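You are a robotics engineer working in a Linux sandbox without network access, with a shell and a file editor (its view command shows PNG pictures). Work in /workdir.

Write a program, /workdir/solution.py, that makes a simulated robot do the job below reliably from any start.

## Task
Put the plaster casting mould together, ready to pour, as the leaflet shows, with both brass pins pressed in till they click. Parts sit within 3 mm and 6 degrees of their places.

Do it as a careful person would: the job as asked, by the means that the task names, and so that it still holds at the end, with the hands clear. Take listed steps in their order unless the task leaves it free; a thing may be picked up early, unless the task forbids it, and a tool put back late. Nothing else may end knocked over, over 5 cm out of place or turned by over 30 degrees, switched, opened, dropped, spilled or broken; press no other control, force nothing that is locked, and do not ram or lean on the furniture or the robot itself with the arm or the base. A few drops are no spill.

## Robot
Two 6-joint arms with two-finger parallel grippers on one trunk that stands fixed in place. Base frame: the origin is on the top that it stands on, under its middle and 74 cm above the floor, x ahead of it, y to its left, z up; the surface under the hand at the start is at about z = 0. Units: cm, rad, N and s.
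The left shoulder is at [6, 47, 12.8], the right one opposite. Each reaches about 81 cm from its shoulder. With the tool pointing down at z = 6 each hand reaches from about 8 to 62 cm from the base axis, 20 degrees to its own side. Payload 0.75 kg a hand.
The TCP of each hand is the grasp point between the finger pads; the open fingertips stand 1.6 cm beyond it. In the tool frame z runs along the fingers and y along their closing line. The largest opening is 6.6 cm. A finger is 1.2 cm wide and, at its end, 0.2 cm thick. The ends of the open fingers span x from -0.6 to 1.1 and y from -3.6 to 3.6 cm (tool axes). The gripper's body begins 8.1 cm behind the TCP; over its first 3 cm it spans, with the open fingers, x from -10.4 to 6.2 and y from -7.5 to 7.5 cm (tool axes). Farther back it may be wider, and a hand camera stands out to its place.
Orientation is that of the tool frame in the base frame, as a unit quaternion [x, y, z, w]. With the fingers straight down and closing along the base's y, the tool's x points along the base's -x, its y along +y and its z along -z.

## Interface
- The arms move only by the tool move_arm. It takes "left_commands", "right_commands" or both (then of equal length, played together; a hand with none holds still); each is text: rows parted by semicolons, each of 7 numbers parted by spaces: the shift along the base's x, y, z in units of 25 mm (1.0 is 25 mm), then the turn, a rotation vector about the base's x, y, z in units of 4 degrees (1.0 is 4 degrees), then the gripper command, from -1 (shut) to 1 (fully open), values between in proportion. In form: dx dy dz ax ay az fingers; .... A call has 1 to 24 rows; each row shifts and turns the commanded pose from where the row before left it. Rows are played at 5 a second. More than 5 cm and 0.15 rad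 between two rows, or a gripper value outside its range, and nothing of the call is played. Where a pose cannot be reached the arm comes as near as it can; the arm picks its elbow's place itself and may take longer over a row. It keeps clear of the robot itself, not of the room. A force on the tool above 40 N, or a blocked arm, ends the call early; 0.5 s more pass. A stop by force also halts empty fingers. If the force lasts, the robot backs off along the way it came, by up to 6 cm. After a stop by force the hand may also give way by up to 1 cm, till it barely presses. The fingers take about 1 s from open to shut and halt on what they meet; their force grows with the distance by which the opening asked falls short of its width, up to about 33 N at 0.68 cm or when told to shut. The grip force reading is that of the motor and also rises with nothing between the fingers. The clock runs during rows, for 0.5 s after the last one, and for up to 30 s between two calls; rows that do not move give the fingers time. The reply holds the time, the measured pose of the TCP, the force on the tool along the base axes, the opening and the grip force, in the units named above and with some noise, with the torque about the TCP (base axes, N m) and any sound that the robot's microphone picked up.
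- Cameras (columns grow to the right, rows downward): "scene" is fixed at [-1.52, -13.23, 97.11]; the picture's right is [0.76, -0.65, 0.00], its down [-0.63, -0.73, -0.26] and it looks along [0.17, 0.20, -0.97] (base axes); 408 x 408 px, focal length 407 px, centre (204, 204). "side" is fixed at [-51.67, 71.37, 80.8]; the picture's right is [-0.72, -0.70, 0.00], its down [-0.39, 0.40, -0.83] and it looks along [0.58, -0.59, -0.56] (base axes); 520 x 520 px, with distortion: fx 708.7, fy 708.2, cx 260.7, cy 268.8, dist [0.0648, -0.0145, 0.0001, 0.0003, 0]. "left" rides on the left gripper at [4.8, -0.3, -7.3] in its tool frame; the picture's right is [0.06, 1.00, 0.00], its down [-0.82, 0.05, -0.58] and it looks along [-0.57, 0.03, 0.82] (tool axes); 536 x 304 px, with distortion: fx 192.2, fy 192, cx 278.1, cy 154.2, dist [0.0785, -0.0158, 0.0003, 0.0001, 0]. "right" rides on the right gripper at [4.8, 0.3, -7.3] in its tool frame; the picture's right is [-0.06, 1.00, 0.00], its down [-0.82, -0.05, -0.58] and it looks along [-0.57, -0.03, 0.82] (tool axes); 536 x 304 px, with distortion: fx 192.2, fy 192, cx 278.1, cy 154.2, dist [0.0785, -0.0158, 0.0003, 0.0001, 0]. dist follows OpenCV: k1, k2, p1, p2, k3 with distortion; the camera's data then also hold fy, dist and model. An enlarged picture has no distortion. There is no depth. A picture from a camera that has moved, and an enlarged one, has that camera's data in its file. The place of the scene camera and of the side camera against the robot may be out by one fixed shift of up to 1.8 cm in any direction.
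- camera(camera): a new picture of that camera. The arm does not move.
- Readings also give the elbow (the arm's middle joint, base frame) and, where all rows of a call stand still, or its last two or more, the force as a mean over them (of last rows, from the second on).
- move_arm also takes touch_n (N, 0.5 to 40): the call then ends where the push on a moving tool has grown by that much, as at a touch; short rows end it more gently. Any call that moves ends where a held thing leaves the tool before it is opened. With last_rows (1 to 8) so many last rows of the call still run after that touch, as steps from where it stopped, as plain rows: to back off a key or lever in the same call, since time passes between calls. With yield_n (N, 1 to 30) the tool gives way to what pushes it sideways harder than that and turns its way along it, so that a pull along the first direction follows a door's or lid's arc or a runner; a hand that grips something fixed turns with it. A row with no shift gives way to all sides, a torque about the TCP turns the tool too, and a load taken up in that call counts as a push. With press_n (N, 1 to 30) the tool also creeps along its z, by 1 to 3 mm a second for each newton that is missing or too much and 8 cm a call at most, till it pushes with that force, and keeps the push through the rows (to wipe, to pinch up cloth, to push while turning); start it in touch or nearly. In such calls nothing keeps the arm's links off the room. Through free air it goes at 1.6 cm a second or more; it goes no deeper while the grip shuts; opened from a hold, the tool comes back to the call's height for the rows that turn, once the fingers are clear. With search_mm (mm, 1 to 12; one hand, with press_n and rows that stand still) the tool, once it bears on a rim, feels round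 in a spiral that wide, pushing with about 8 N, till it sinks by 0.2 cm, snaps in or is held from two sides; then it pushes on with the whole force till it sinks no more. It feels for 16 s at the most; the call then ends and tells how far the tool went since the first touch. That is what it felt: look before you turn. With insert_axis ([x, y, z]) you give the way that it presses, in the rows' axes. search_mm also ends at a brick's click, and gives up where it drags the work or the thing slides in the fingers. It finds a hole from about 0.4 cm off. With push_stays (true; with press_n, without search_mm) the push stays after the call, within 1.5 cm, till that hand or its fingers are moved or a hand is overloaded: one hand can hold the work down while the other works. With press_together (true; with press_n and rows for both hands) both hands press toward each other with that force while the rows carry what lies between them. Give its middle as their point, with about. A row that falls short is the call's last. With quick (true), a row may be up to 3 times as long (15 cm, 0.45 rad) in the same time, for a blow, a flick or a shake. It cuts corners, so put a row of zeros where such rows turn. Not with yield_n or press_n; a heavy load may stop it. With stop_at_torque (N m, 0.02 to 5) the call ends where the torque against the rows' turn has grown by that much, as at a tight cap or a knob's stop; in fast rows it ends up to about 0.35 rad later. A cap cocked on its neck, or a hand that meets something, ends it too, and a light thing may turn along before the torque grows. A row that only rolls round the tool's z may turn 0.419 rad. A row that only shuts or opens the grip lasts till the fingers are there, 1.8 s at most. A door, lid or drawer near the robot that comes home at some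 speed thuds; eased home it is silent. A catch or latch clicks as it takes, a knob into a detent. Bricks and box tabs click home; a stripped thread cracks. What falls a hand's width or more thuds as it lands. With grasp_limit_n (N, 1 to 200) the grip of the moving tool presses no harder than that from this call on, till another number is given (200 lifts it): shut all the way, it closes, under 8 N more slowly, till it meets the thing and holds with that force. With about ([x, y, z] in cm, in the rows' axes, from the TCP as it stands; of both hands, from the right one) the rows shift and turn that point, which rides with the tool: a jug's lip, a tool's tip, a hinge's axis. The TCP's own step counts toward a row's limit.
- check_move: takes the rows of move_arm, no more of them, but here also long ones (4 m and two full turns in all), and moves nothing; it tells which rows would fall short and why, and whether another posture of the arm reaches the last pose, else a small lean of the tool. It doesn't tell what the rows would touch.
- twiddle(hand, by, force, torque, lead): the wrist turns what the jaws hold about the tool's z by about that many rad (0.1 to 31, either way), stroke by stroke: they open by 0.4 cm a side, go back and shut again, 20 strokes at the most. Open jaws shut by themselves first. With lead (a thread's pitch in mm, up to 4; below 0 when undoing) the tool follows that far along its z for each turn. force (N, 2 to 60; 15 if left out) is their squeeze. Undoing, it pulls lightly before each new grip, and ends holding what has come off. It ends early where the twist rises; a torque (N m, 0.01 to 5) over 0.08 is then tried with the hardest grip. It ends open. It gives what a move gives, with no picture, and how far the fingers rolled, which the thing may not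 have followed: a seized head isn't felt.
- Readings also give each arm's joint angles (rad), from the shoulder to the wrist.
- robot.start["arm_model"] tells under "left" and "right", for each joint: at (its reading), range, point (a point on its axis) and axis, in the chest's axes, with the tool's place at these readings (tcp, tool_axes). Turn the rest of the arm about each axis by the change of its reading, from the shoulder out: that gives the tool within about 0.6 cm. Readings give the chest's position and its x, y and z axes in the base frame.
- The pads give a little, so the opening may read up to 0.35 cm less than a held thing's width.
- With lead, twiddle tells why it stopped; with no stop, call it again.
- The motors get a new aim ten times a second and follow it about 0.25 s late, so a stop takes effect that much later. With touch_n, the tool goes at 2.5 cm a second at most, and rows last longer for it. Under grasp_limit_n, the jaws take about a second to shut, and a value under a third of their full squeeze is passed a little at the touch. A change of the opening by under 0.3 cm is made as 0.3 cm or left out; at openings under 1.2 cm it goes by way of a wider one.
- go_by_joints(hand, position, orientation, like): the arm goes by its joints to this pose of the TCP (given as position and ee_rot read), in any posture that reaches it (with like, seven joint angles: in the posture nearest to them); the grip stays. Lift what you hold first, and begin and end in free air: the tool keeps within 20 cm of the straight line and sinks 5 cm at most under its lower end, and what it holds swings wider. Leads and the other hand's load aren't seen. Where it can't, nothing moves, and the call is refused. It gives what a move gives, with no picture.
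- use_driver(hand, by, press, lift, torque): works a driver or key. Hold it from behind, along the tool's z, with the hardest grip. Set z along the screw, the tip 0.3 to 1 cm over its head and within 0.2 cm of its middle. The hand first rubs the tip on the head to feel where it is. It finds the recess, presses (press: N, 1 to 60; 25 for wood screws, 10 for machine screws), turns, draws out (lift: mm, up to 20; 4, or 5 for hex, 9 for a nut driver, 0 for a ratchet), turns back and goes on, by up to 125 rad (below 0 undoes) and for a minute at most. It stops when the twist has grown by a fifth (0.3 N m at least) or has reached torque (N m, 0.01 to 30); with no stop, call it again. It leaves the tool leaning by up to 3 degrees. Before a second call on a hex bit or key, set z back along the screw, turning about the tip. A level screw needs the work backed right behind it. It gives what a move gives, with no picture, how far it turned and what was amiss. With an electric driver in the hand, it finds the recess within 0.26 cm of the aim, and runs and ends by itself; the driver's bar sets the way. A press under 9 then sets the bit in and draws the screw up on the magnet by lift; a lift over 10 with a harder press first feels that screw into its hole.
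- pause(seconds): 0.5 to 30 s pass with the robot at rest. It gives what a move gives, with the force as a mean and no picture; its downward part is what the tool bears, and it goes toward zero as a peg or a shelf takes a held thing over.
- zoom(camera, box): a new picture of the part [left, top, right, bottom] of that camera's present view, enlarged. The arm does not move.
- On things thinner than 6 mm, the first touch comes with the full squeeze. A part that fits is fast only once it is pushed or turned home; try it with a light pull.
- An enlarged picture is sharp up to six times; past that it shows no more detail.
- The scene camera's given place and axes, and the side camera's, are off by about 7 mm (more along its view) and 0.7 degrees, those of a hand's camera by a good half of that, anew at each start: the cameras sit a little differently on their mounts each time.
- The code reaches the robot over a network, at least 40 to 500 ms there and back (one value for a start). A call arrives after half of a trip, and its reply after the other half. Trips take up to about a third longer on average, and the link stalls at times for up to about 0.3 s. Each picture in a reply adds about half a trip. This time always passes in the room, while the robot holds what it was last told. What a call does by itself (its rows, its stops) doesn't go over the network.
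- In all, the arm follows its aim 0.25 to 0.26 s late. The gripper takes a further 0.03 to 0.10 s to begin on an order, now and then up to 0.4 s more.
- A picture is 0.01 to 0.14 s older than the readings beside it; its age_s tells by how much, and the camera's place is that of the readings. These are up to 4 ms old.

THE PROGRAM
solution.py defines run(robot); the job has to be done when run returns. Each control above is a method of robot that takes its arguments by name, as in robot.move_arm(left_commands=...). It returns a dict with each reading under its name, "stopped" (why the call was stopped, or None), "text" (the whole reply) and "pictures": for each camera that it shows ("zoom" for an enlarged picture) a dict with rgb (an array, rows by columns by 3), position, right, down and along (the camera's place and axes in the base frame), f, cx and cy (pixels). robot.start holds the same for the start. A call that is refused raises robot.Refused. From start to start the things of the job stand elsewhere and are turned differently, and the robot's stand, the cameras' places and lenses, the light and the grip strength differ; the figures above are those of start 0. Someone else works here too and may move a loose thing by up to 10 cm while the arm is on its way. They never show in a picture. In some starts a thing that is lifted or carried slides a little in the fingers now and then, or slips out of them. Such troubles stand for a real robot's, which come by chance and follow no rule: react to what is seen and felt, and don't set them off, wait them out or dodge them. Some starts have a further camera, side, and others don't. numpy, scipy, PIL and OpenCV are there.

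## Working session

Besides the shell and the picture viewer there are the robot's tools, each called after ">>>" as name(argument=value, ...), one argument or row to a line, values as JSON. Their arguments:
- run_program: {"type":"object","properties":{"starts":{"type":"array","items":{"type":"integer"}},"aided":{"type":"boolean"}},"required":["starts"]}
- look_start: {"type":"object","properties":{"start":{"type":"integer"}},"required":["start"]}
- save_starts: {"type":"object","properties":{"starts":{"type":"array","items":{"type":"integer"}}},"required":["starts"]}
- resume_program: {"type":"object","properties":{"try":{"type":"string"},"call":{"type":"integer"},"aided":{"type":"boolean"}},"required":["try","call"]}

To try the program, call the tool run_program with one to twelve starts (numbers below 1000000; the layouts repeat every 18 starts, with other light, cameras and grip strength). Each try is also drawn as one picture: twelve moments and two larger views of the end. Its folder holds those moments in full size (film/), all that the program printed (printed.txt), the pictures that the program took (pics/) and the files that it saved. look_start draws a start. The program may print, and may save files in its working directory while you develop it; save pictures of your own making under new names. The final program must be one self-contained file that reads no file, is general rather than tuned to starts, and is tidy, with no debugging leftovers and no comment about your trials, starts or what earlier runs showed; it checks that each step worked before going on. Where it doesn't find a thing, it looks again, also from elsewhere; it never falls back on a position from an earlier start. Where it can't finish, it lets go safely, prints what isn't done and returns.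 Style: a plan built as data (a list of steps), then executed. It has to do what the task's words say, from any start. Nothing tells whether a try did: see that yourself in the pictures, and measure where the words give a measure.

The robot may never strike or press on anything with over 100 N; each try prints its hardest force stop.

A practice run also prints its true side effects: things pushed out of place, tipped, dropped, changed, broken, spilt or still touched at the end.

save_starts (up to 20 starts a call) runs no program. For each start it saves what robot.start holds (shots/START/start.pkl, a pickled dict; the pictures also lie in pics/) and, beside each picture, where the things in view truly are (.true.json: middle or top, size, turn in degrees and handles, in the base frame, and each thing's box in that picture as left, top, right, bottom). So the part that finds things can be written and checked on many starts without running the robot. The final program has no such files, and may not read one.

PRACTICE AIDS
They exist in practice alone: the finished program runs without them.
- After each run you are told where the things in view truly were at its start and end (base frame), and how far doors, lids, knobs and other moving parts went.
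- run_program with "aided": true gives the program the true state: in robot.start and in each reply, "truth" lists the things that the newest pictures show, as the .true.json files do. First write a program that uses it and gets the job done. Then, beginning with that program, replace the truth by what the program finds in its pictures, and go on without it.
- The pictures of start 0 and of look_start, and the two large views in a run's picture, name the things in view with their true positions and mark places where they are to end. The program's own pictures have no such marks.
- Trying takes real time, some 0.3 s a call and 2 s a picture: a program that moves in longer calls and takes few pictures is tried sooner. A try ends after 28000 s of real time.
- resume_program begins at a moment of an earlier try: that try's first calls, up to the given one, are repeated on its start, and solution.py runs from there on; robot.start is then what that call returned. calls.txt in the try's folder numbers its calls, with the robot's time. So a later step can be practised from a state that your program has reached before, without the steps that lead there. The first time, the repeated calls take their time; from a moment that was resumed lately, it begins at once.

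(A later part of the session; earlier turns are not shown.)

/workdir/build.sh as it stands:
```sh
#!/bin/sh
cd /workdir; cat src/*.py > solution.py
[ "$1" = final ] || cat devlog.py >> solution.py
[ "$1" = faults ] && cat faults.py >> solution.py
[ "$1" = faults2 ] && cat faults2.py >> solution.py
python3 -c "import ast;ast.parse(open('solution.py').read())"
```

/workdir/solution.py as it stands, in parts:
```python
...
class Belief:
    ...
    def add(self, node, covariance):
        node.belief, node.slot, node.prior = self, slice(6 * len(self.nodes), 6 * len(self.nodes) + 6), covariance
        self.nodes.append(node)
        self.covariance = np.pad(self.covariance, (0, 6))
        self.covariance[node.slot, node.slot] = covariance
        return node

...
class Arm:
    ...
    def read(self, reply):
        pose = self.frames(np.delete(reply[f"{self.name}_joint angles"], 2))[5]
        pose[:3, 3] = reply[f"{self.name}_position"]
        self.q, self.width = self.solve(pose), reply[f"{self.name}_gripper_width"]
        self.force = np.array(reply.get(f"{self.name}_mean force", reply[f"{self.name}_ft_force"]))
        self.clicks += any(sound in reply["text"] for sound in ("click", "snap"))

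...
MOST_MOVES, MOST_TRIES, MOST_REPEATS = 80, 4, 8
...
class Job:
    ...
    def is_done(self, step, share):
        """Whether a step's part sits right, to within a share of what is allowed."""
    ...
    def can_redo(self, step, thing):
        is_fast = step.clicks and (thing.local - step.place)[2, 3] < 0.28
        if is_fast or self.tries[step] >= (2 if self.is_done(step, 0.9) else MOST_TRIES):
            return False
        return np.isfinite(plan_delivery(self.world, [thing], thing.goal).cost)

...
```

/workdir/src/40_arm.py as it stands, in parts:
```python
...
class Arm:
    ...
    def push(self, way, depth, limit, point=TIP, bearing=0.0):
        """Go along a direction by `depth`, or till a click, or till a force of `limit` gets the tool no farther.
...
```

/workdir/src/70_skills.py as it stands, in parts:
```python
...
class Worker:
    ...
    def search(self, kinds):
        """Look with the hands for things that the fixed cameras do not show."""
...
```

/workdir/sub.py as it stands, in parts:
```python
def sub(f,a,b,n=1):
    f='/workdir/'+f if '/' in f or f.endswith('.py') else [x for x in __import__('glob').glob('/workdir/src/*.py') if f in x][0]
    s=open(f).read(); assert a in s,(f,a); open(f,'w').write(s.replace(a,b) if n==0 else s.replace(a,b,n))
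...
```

```bash
cd /workdir; cat > t53.py <<'E'
import glob,re,sys
for d in sorted(glob.glob('runs/02[4-7]*')):
    last={}; pend=None; push=''
    for l in open(d+'/log.txt'):
        if '> press clamp' in l: pend=1; push=''
        if pend and 'lim 7' in l: push=re.sub(r'\s+',' ',l.split('push')[1])[:110]
        m=re.search(r'SITS (\w+) clamp \[(.*?)\].*TRUE \[(.*?)\]',l)
        if m:
            cur=' '.join(m[2].split()[:2])+' T '+' '.join(m[3].split()[:2])
            if pend: print(d[5:],last.get(m[1]),'->',cur,'|',push.strip())
            last[m[1]]=cur; pend=None
E
python3 t53.py
```

```text
024_start210 1. -1.9 T 3. -2. -> 0.3 0.1 T 1. 0. | 0.17 lim 7 -> 0.37 -0,-4,-0.1|1,8,3 -0,-4,0.0|1,4,1
024_start213 0.2 -3.3 T 1. -2. -> 0. -2.7 T -0. -2. | 0.30 lim 7 -> 0.26 -1,-1,-0.4|9,7,4 -1,-1,-0.4|7,5,3 -1,-1,-0.4|8,5,3 -3,-1,-0.2|4,1,2 -3,-1,0.0|2,1,0
024_start213 0. -2.7 T -0. -2. -> 0. -2.1 T 1. -1. | 0.26 lim 7 -> 0.19 -2,-1,-0.2|6,4,5 -2,-1,-0.1|2,1,3 -1,-1,0.0|4,3,1
024_start219 2. 1.6 T 3. 2. -> 0.2 2.8 T 1. 3. | 0.20 lim 7 -> 0.14 -0,-2,-0.0|2,9,4 -0,-2,0.0|2,9,4 -0,-2,0.1|1,5,1
024_start219 0.2 2.8 T 1. 3. -> 0.3 1.7 T 1. 2. | 0.24 lim 7 -> 0.31 1,1,-0.2|-4,-8,2 1,1,-0.2|-3,-7,2 1,2,-0.2|-4,-8,1 3,1,-0.2|-4,-7,2 4,1,0.1|-1,-2,-1
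024_start220 0.9 2.2 T 1. 2. -> 0.7 1.7 T 1. 2. | 0.25 lim 7 -> 0.18 2,-0,0.0|0,1,2 2,-0,-0.1|-0,2,4 2,-0,-0.1|-1,1,3 2,-2,0.2|-0,-1,-0
025_start227 1.2 2.4 T 1. 2. -> -0.1 0.3 T 0. 0. | 0.24 lim 7 -> 0.36 0,1,-0.4|1,8,9 0,0,-0.4|-0,6,8 0,0,-0.4|-1,6,9 1,-0,-0.4|-1,9,9 3,-2,-0.4|-1,6,8 3,-2,-0.3
026_start232 2. 1.5 T 2. 1. -> 1.2 1. T 2. 1. | 0.24 lim 7 -> 0.35 0,-0,-0.1|1,7,4 1,-1,-0.0|0,6,4 1,-1,-0.0|0,6,4 1,-1,-0.0|0,7,5 2,-3,0.1|-0,7,5 2,-3,0.2|1
026_start233 -0.2 4.3 T -0. 4. -> -0.2 2.7 T -0. 2. | 0.37 lim 7 -> 0.35 0,-1,-0.5|-3,-5,4 1,-0,-0.6|-4,-6,5 1,-0,-0.4|-4,-5,4 2,-0,-0.4|-4,-5,4 2,-0,-0.3|-5,-4,5
026_start233 -0.2 2.7 T -0. 2. -> 0.1 2.7 T -0. 2. | 0.21 lim 7 -> 0.18 0,-0,-0.3|-3,-5,5 0,-0,-0.2|-3,-5,5 2,1,-0.2|-2,-1,7 2,1,-0.2|0,0,2
026_start233 0.1 2.7 T -0. 2. -> 0.3 1.7 T -0. 1. | 0.22 lim 7 -> 0.16 0,-0,-0.1|-3,-4,4 0,-0,-0.1|-3,-5,5 1,1,0.2|-3,-1,9 1,1,0.2|-3,-0,9 1,1,0.2|-5,-2,7 1,1,0.
026_start234 2. 1.4 T 3. 2. -> 0.1 0.4 T 1. 1. | 0.22 lim 7 -> 0.16 1,-1,-0.4|-4,10,8 1,-1,-0.4|-4,9,9 1,-1,-0.4|-4,10,8 1,-2,1.4|-3,8,-1
026_start238 -0.2 3.8 T -0. 4. -> 0.2 -1.6 T 1. -1. | 0.39 lim 7 -> 0.57 0,0,-0.3|-3,-5,6 0,0,-0.3|-4,-4,5 2,0,-0.3|-5,-4,5 6,-0,-0.3|-4,-3,4 6,0,-0.1|0,1,1
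026_start238 -0.3 -4.1 T 0. -5. -> -0.5 1.9 T 0. 1. | 0.43 lim 7 -> 0.60 -0,-0,-0.1|4,7,4 -1,-0,0.0|4,5,4 -2,-1,-0.1|4,5,4 -2,-1,-0.1|5,5,5 -6,-0,-0.0|5,5,6 -6,-0,
026_start241 -1.1 1.9 T -0. 3. -> 2.3 2.9 T 3. 2. | 0.22 lim 7 -> 0.23 0,1,-4.3|-10,-7,3 1,1,-4.3|-10,-7,4 2,2,-4.3|1,-0,5 1,2,-1.1|-4,-4,-1
026_start242 1.6 -1.6 T 2. -2. -> -0. -0.1 T 1. 0. | 0.26 lim 7 -> 0.23 0,0,-0.0|-0,4,5 0,-0,-0.0|-0,6,6 0,-0,-0.0|0,6,5 -2,-1,-0.2|2,3,6 -2,-2,0.1|1,-4,1
027_start241 -0.3 -3.1 T -1. -2. -> 0. -2.9 T 0. -2. | 0.29 lim 7 -> 0.32 -1,-0,-0.3|9,7,5 -3,-1,-0.3|6,4,4 -4,-2,1.8|-5,-5,-2
027_start241 0. -2.9 T 0. -2. -> -0.1 -2.5 T 0. -1. | 0.27 lim 7 -> 0.37 -1,-1,-1.3|9,7,4 -1,-1,-1.3|9,7,4 -4,-1,-1.1|7,4,4 -5,-1,-0.6|-3,-2,-1
027_start241 -0.1 -2.5 T 0. -1. -> -0.2 -2.4 T 0. -1. | 0.23 lim 7 -> 0.18 -2,-1,-0.1|9,7,6 -2,-1,-0.1|9,7,5 -2,-1,0.1|0,-0,0
027_start245 1. 2.3 T 1. 2. -> 1. 1. T 1. 1. | 0.22 lim 7 -> 0.20 1,-1,-0.1|1,6,2 1,-1,-0.1|2,8,3 2,-1,-0.0|1,8,4 2,-2,0.1|-1,-3,-1
027_start246 0.2 -2.3 T 1. -1. -> 0.1 -1.6 T 1. -1. | 0.20 lim 7 -> 0.28 -0,-3,-0.4|2,6,3 -1,-3,-0.2|0,-0,-1
027_start249 -0.5 -3.1 T -0. -2. -> -0.4 -2.8 T -0. -2. | 0.25 lim 7 -> 0.21 -2,-2,-1.4|9,7,4 -2,-2,-1.2|-0,-0,-0
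027_start249 -0.4 -2.8 T -0. -2. -> -0.5 -2.5 T -2. -2. | 0.24 lim 7 -> 0.23 -3,-2,-0.1|6,5,3 -3,-1,0.5|1,1,-0
027_start249 -0.5 -2.5 T -2. -2. -> -0.8 -2.5 T -1. -2. | 0.23 lim 7 -> 0.16 -2,-2,-1.9|5,3,2 -3,-2,0.7|-6,-5,-2
027_start249 0.7 -2.7 T 1. -2. -> 0.7 -2.9 T 1. -2. | 0.25 lim 7 -> 0.23 -2,-2,-0.3|9,6,5 -2,-2,-0.1|6,4,2
027_start249 0.7 -2.9 T 1. -2. -> -0.1 -2.2 T -0. -1. | 0.24 lim 7 -> 0.31 -3,-2,-0.4|8,7,6 -3,-2,0.0|-1,-1,-0
027_start249 -0.1 -2.2 T -0. -1. -> 0.2 -1.9 T 1. -1. | 0.17 lim 7 -> 0.14 -1,-1,-0.2|9,6,6 -2,-1,0.0|-2,-3,-0
```

```bash
cd /workdir; cat > e1.py <<'E'
from sub import *
sub('80_','(2 if self.is_done(step, 0.9) else MOST_TRIES)','(2 if self.is_done(step, 0.76) else MOST_TRIES)')
E
python3 e1.py; sh build.sh final; awk 'length>120' solution.py; python3 - <<'E'
import ast,re,collections
s=open('/workdir/solution.py').read(); t=ast.parse(s)
names=set()
for n in ast.walk(t):
    if isinstance(n,(ast.FunctionDef,ast.ClassDef)): names.add(n.name)
    if isinstance(n,ast.Name) and isinstance(n.ctx,ast.Store): names.add(n.id)
    if isinstance(n,ast.Attribute) and isinstance(n.ctx,ast.Store): names.add(n.attr)
    if isinstance(n,ast.alias): names.add((n.asname or n.name).split('.')[0])
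    if isinstance(n,ast.arg): names.add(n.arg)
c=collections.Counter(re.findall(r'\w+',s))
print([n for n in names if c[n]<2])
print(re.findall(r'.*(?:open\(|pickle|truth|print\().*',s))
E
sed -n 1,210p src/10_geometry.py; python3 -m pyflakes solution.py 2>&1 | head
```

```text
['__post_init__']
['                print(f"Looking afresh, since {trouble}")', '                print(f"The {arm.name} arm stays where it is: {trouble}")', '        print(f"Giving up: {reason}")', '    print(f"Not done: {\', \'.join(left)}" if left else "The mould is together and ready to pour.")']
"""Put the plaster casting mould together: pins, halves, clamps, collar and funnel, in the leaflet's order.

The job is the list PLAN at the end of this file. To carry it out, the program lays models of the things over the
cameras' pictures, and keeps one estimate of where they are and of how far its arms and cameras are off. It picks an
arm and a grasp for each part, brings it over its place by sight, lowers it by feel and looks at how it sits. After any
trouble it frees its hands, finds all things anew and goes on with the first step that is not done.
"""
import itertools
from contextlib import contextmanager
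from dataclasses import dataclass, field

import cv2
import numpy as np
from scipy.sparse.csgraph import dijkstra
from scipy.spatial import ConvexHull
from scipy.spatial.transform import Rotation

cv2.setNumThreads(1)


# ------------------------------------------------------------------ frames

X, Y, Z = np.eye(3)
DEG = np.pi / 180


def unit(v):
    v = np.asarray(v, float)
    return v / np.maximum(np.linalg.norm(v, axis=-1, keepdims=True), 1e-12)


def frame(rot=None, at=(0, 0, 0)):
    """A 4 x 4 pose from a rotation matrix and a position."""
    pose = np.eye(4)
    if rot is not None:
        pose[:3, :3] = rot
    pose[:3, 3] = at
    return pose


def shift(*v):
    return frame(at=np.ravel(v))


def turn(rotvec, about=(0, 0, 0)):
    """The rigid motion that turns by a rotation vector about a point."""
    rot = cv2.Rodrigues(np.array(rotvec, float))[0]
    return frame(rot, np.asarray(about) - rot @ about)


def inverse(pose):
    rot = np.swapaxes(pose[..., :3, :3], -1, -2)
    out = np.array(pose)
    out[..., :3, :3] = rot
    out[..., :3, 3] = -(rot @ pose[..., :3, 3:])[..., 0]
    return out


def moved(pose, points):
    """Points carried by one pose, or by each of a stack of poses."""
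    points = np.asarray(points, float)
    if pose.ndim == 2:
        return points @ pose[:3, :3].T + pose[:3, 3]
    return points @ np.swapaxes(pose[..., :3, :3], -1, -2) + pose[..., None, :3, 3]


def rotvec_of(pose):
    return Rotation.from_matrix(pose[..., :3, :3]).as_rotvec()


def angle_between(a, b):
    return np.arccos(np.clip(np.sum(unit(a) * unit(b), -1), -1, 1))


def swing(a, b):
    """The smallest rotation vector that takes direction a to direction b."""
    axis = np.cross(a, b)
    if np.linalg.norm(axis) < 1e-9:
        axis = np.cross(a, X if abs(unit(a)[0]) < 0.9 else Y)
    return unit(axis) * angle_between(a, b)


def gap(a, b):
    """Distance and angle between two poses."""
    return np.linalg.norm(a[:3, 3] - b[:3, 3]), np.linalg.norm(rotvec_of(inverse(a) @ b))


def blend(a, b, share):
    pose = turn(share * rotvec_of(b @ inverse(a)), a[:3, 3]) @ a
    pose[:3, 3] += share * (b[:3, 3] - a[:3, 3])
    return pose


def grid(*axes):
    return np.stack(np.meshgrid(*axes, indexing="ij"), -1).reshape(-1, len(axes))


# ------------------------------------------------------------------ shapes

def box(x, y, z):
    return grid(x, y, z).astype(float)


def prism(outline, z):
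    return np.array([(*p, h) for p in outline for h in z], float)


def ring(radius, z, centre=(0, 0), sides=32, arc=(0, 2 * np.pi)):
    a = np.linspace(*arc, sides + 1)
    return np.c_[centre[0] + radius * np.cos(a), centre[1] + radius * np.sin(a), np.full(sides + 1, z)]


def lathe(profile, **how):
    return np.vstack([ring(radius, z, **how) for radius, z in profile])


def along_line(a, b, step):
    n = max(1, round(np.linalg.norm(b - a) / step))
    return a + np.outer((np.arange(n) + 0.5) / n, b - a)


class Shape:
    """A union of convex solids, with sample points on the edges that a camera can see.

    `lines` are further edges (rims of holes), each a polyline with the normal of the face
    that it lies in; `hollow` tells which edge points of the solids are cut away; lines that lie
    deep inside show through the `mouth`, a level circle given by its radius and height.
    """

    def __init__(self, solids, lines=(), hollow=None, mouth=None, step=0.3):
        hulls = [ConvexHull(np.unique(np.round(s, 6), axis=0)) for s in solids]
        self.solids = [h.points[h.vertices] for h in hulls]
        self.planes = [h.equations[np.unique(np.round(h.equations, 4) + 0.0, axis=0, return_index=True)[1]]
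                       for h in hulls]
        self.corners = np.vstack(self.solids)
        self.centre = (self.corners.min(0) + self.corners.max(0)) / 2
        self.radius = np.linalg.norm(self.corners - self.centre, axis=1).max()
        rows = np.vstack([self._edge_samples(hull, k, step) for k, hull in enumerate(hulls)])
        if hollow:
            rows = rows[~hollow(rows[:, :3])]
        for line, normal in lines:
            for a, b in zip(line[:-1], line[1:]):
                rows = np.vstack([rows, self._samples(a, b, normal, normal, True, step)])
        self.points, self.tangents, self.left, self.right = np.split(rows[:, :12], 4, axis=1)
        self.sharp, self.lengths = rows[:, 12] > 0, rows[:, 13]
        self.mouth, self.sunk = mouth, self.distance(self.points) < -0.2
        dice = np.random.default_rng(0)
        shares = np.array([h.volume for h in hulls]) / sum(h.volume for h in hulls)
        self.inner = np.vstack([dice.dirichlet(np.full(len(s), 3 / len(s)), int(60 * share) + 1) @ s
                                for s, share in zip(self.solids, shares)])
        cloud = dice.uniform(self.corners.min(0) - 1, self.corners.max(0) + 1, (4000, 3))
        self.outer = cloud[np.abs(self.distance(cloud) - 0.5) < 0.2][:200]

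    @staticmethod
    def _samples(a, b, left, right, sharp, step):
        points = along_line(a, b, step)
        rest = np.r_[unit(b - a), left, right, sharp, np.linalg.norm(b - a) / len(points)]
        return np.c_[points, np.tile(rest, (len(points), 1))]

    def _edge_samples(self, hull, index, step):
        rows = []
        for i, j in ((i, j) for i, near in enumerate(hull.neighbors) for j in near if j > i):
            left, right = hull.equations[[i, j], :3]
            if left @ right < 0.9999:
                a, b = hull.points[np.intersect1d(hull.simplices[i], hull.simplices[j])]
                rows.append(self._samples(a, b, left, right, left @ right < 0.93, step))
        rows = np.vstack(rows)
        others = self.planes[:index] + self.planes[index + 1:]
        if not others:
            return rows
        points, left, right = rows[:, :3], rows[:, 6:9].copy(), rows[:, 9:12].copy()
        faces = []
        for own, other in ((left, right), (right, left)):
            outward = unit(other - own * np.sum(own * other, 1, keepdims=True)) * 0.03
            bare = self.distance(points - outward + 0.003 * own, others) > 0
            crease = self.distance(points + outward + 0.003 * own, others) < 0
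            flush = self.distance(points + outward - 0.003 * own, others) < 0
            faces.append((bare, bare & (crease | ~flush)))
        (bare_left, edge_left), (bare_right, edge_right) = faces
        rows[~bare_left, 6:9], rows[~bare_right, 9:12] = right[~bare_left], left[~bare_right]
        return rows[edge_left | edge_right]

    def distance(self, points, planes=None):
        """Signed distance to the surface (a lower bound outside), in the shape's own frame."""
        return np.min([(p[:, :3] @ points.T + p[:, 3:]).max(0) for p in planes or self.planes], axis=0)

    def hides(self, eye, points, slack=0.05, grow=0.0):
        """Which points lie behind the shape for an eye, both in the shape's own frame."""
        rays = points - eye
        end = 1 - slack / np.linalg.norm(rays, axis=1)
        hidden = np.zeros(len(points), bool)
        for planes in self.planes:
            rate = planes[:, :3] @ rays.T
            with np.errstate(divide="ignore", invalid="ignore"):
                t = (grow - 0.004 - planes[:, :3] @ eye - planes[:, 3])[:, None] / rate
            enter = np.where(rate < 0, t, 0).max(0)
            hidden |= (enter < np.where(rate >= 0, t, np.inf).min(0)) & (enter < end)
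        return hidden

    def visible(self, eye):
        """Indices of the edge samples that an eye sees."""
        rays = eye - self.points
        left, right = np.sum(self.left * rays, 1) > 0, np.sum(self.right * rays, 1) > 0
        index = np.flatnonzero(np.where(self.sharp, left | right, left != right))
        if len(self.planes) > 1:
            index = index[~self.hides(eye, self.points[index])]
        if self.mouth and eye[2] > self.mouth[1]:
            crossings = self.points + rays * (self.mouth[1] - self.points[:, 2:]) / rays[:, 2:]
            index = np.r_[index, np.flatnonzero(self.sunk & (np.hypot(*crossings.T[:2]) < self.mouth[0]))]
        return index
python3.13: No module named pyflakes
```

```bash
cd /workdir; sed -n 1,32p src/50_world.py; cat p2.sh; timeout 500 sh p2.sh sim.py brief seed=3 | tail -22 | cut -c1-150
```

```text
# ------------------------------------------------------------------ the lie of the table

CELL = 0.25
MAP_X, MAP_Y = np.arange(-20, 95, CELL), np.arange(-80, 80, CELL)
MAP_POINTS = grid(MAP_X, MAP_Y).reshape(len(MAP_X), len(MAP_Y), 2)
WORK_AREA = np.array([(-7, -56), (78, 50)])
POLE = Shape([lathe([(4.5, 0), (4.5, 9)], sides=16),
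              np.vstack([ring(2.6, 9, sides=12), ring(3.2, 70, (-14, 0), sides=12)])], step=5)
PEDESTAL = Shape([lathe([(10.5, 0), (10.5, 2.2)], sides=16), lathe([(6.5, 0), (6.5, 17)], sides=16)], step=5)
LEAFLET_STAND = Shape([[(x, y, z) for x in (-21, 21) for y, z in ((-9.65, 0), (-9.65, 0.5), (5.4, 26.5), (9.7, 0))]],
                      step=5)
CLOTH_TINT = ((-2.0, -0.15), (-1.0, 2.0))


def map_cells(points):
    return tuple(np.clip(np.rint((points[..., k] - axis[0]) / CELL).astype(int), 0, len(axis) - 1)
                 for k, axis in enumerate((MAP_X, MAP_Y)))


def raise_heights(heights, shape, pose):
    for solid, planes in zip(shape.solids, shape.planes):
        rows, cols = map_cells(moved(pose, solid))
        part = np.s_[rows.min():rows.max() + 1, cols.min():cols.max() + 1]
        planes = planes @ inverse(pose)
        rise = np.where(np.abs(planes[:, 2]) < 1e-6, 1e-6, planes[:, 2])
        levels = (0.03 * (1 - rise ** 2) - planes[:, 3] - MAP_POINTS[part] @ planes[:, :2].T) / rise
        top, bottom = levels[..., rise > 0].min(-1), levels[..., rise < 0].max(-1)
        heights[part] = np.maximum(heights[part], np.where(top >= bottom, top, 0))


(OMP_NUM_THREADS=1 OPENBLAS_NUM_THREADS=1 python3 "$@" 25 12 13 17 18 19 > w/a.txt 2>&1 & OMP_NUM_THREADS=1 OPENBLAS_NUM_THREADS=1 python3 "$@" 22 24 27 28 29 34 > w/b.txt 2>&1; wait); cat w/a.txt w/b.txt
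25 (7) s3 9s n=9
12 (12) s3 13s n=11
13 (13) s3 12s cl:l28w3c8.7 n=10
17 (17) s3 9s ha:r70w5c8.7 cl:r32w3c12.4 n=8
18 (0) s3 9s cl:l32w3c8.2 n=9
19 (1) s3 15s pi:l80w1c8.6 n=11
22 (4) s3 16s cl:l90w2c7.9 n=12
24 (6) s3 52s ha:l40w3c16.9> cl:r105w3c16.7> n=13
27 (9) s3 20s n=12
28 (10) s3 16s n=11
29 (11) s3 14s pi:r54w1c9.1 n=10
34 (16) s3 5s n=8
```

```bash
cd /workdir; sh build.sh final; cp -r src src_029; cp solution.py w/final029.py; wc -l solution.py; tail -12 solution.py
```

```text
2575 solution.py
                print(f"The {arm.name} arm stays where it is: {trouble}")


def run(robot):
    job = Job(robot, PLAN)
    try:
        job.carry_out()
    except (GiveUp, *job.setbacks) as reason:
        print(f"Giving up: {reason}")
    job.withdraw()
    left = [step.name for step in PLAN if not job.is_done(step, 1.0)]
    print(f"Not done: {', '.join(left)}" if left else "The mould is together and ready to pour.")
```

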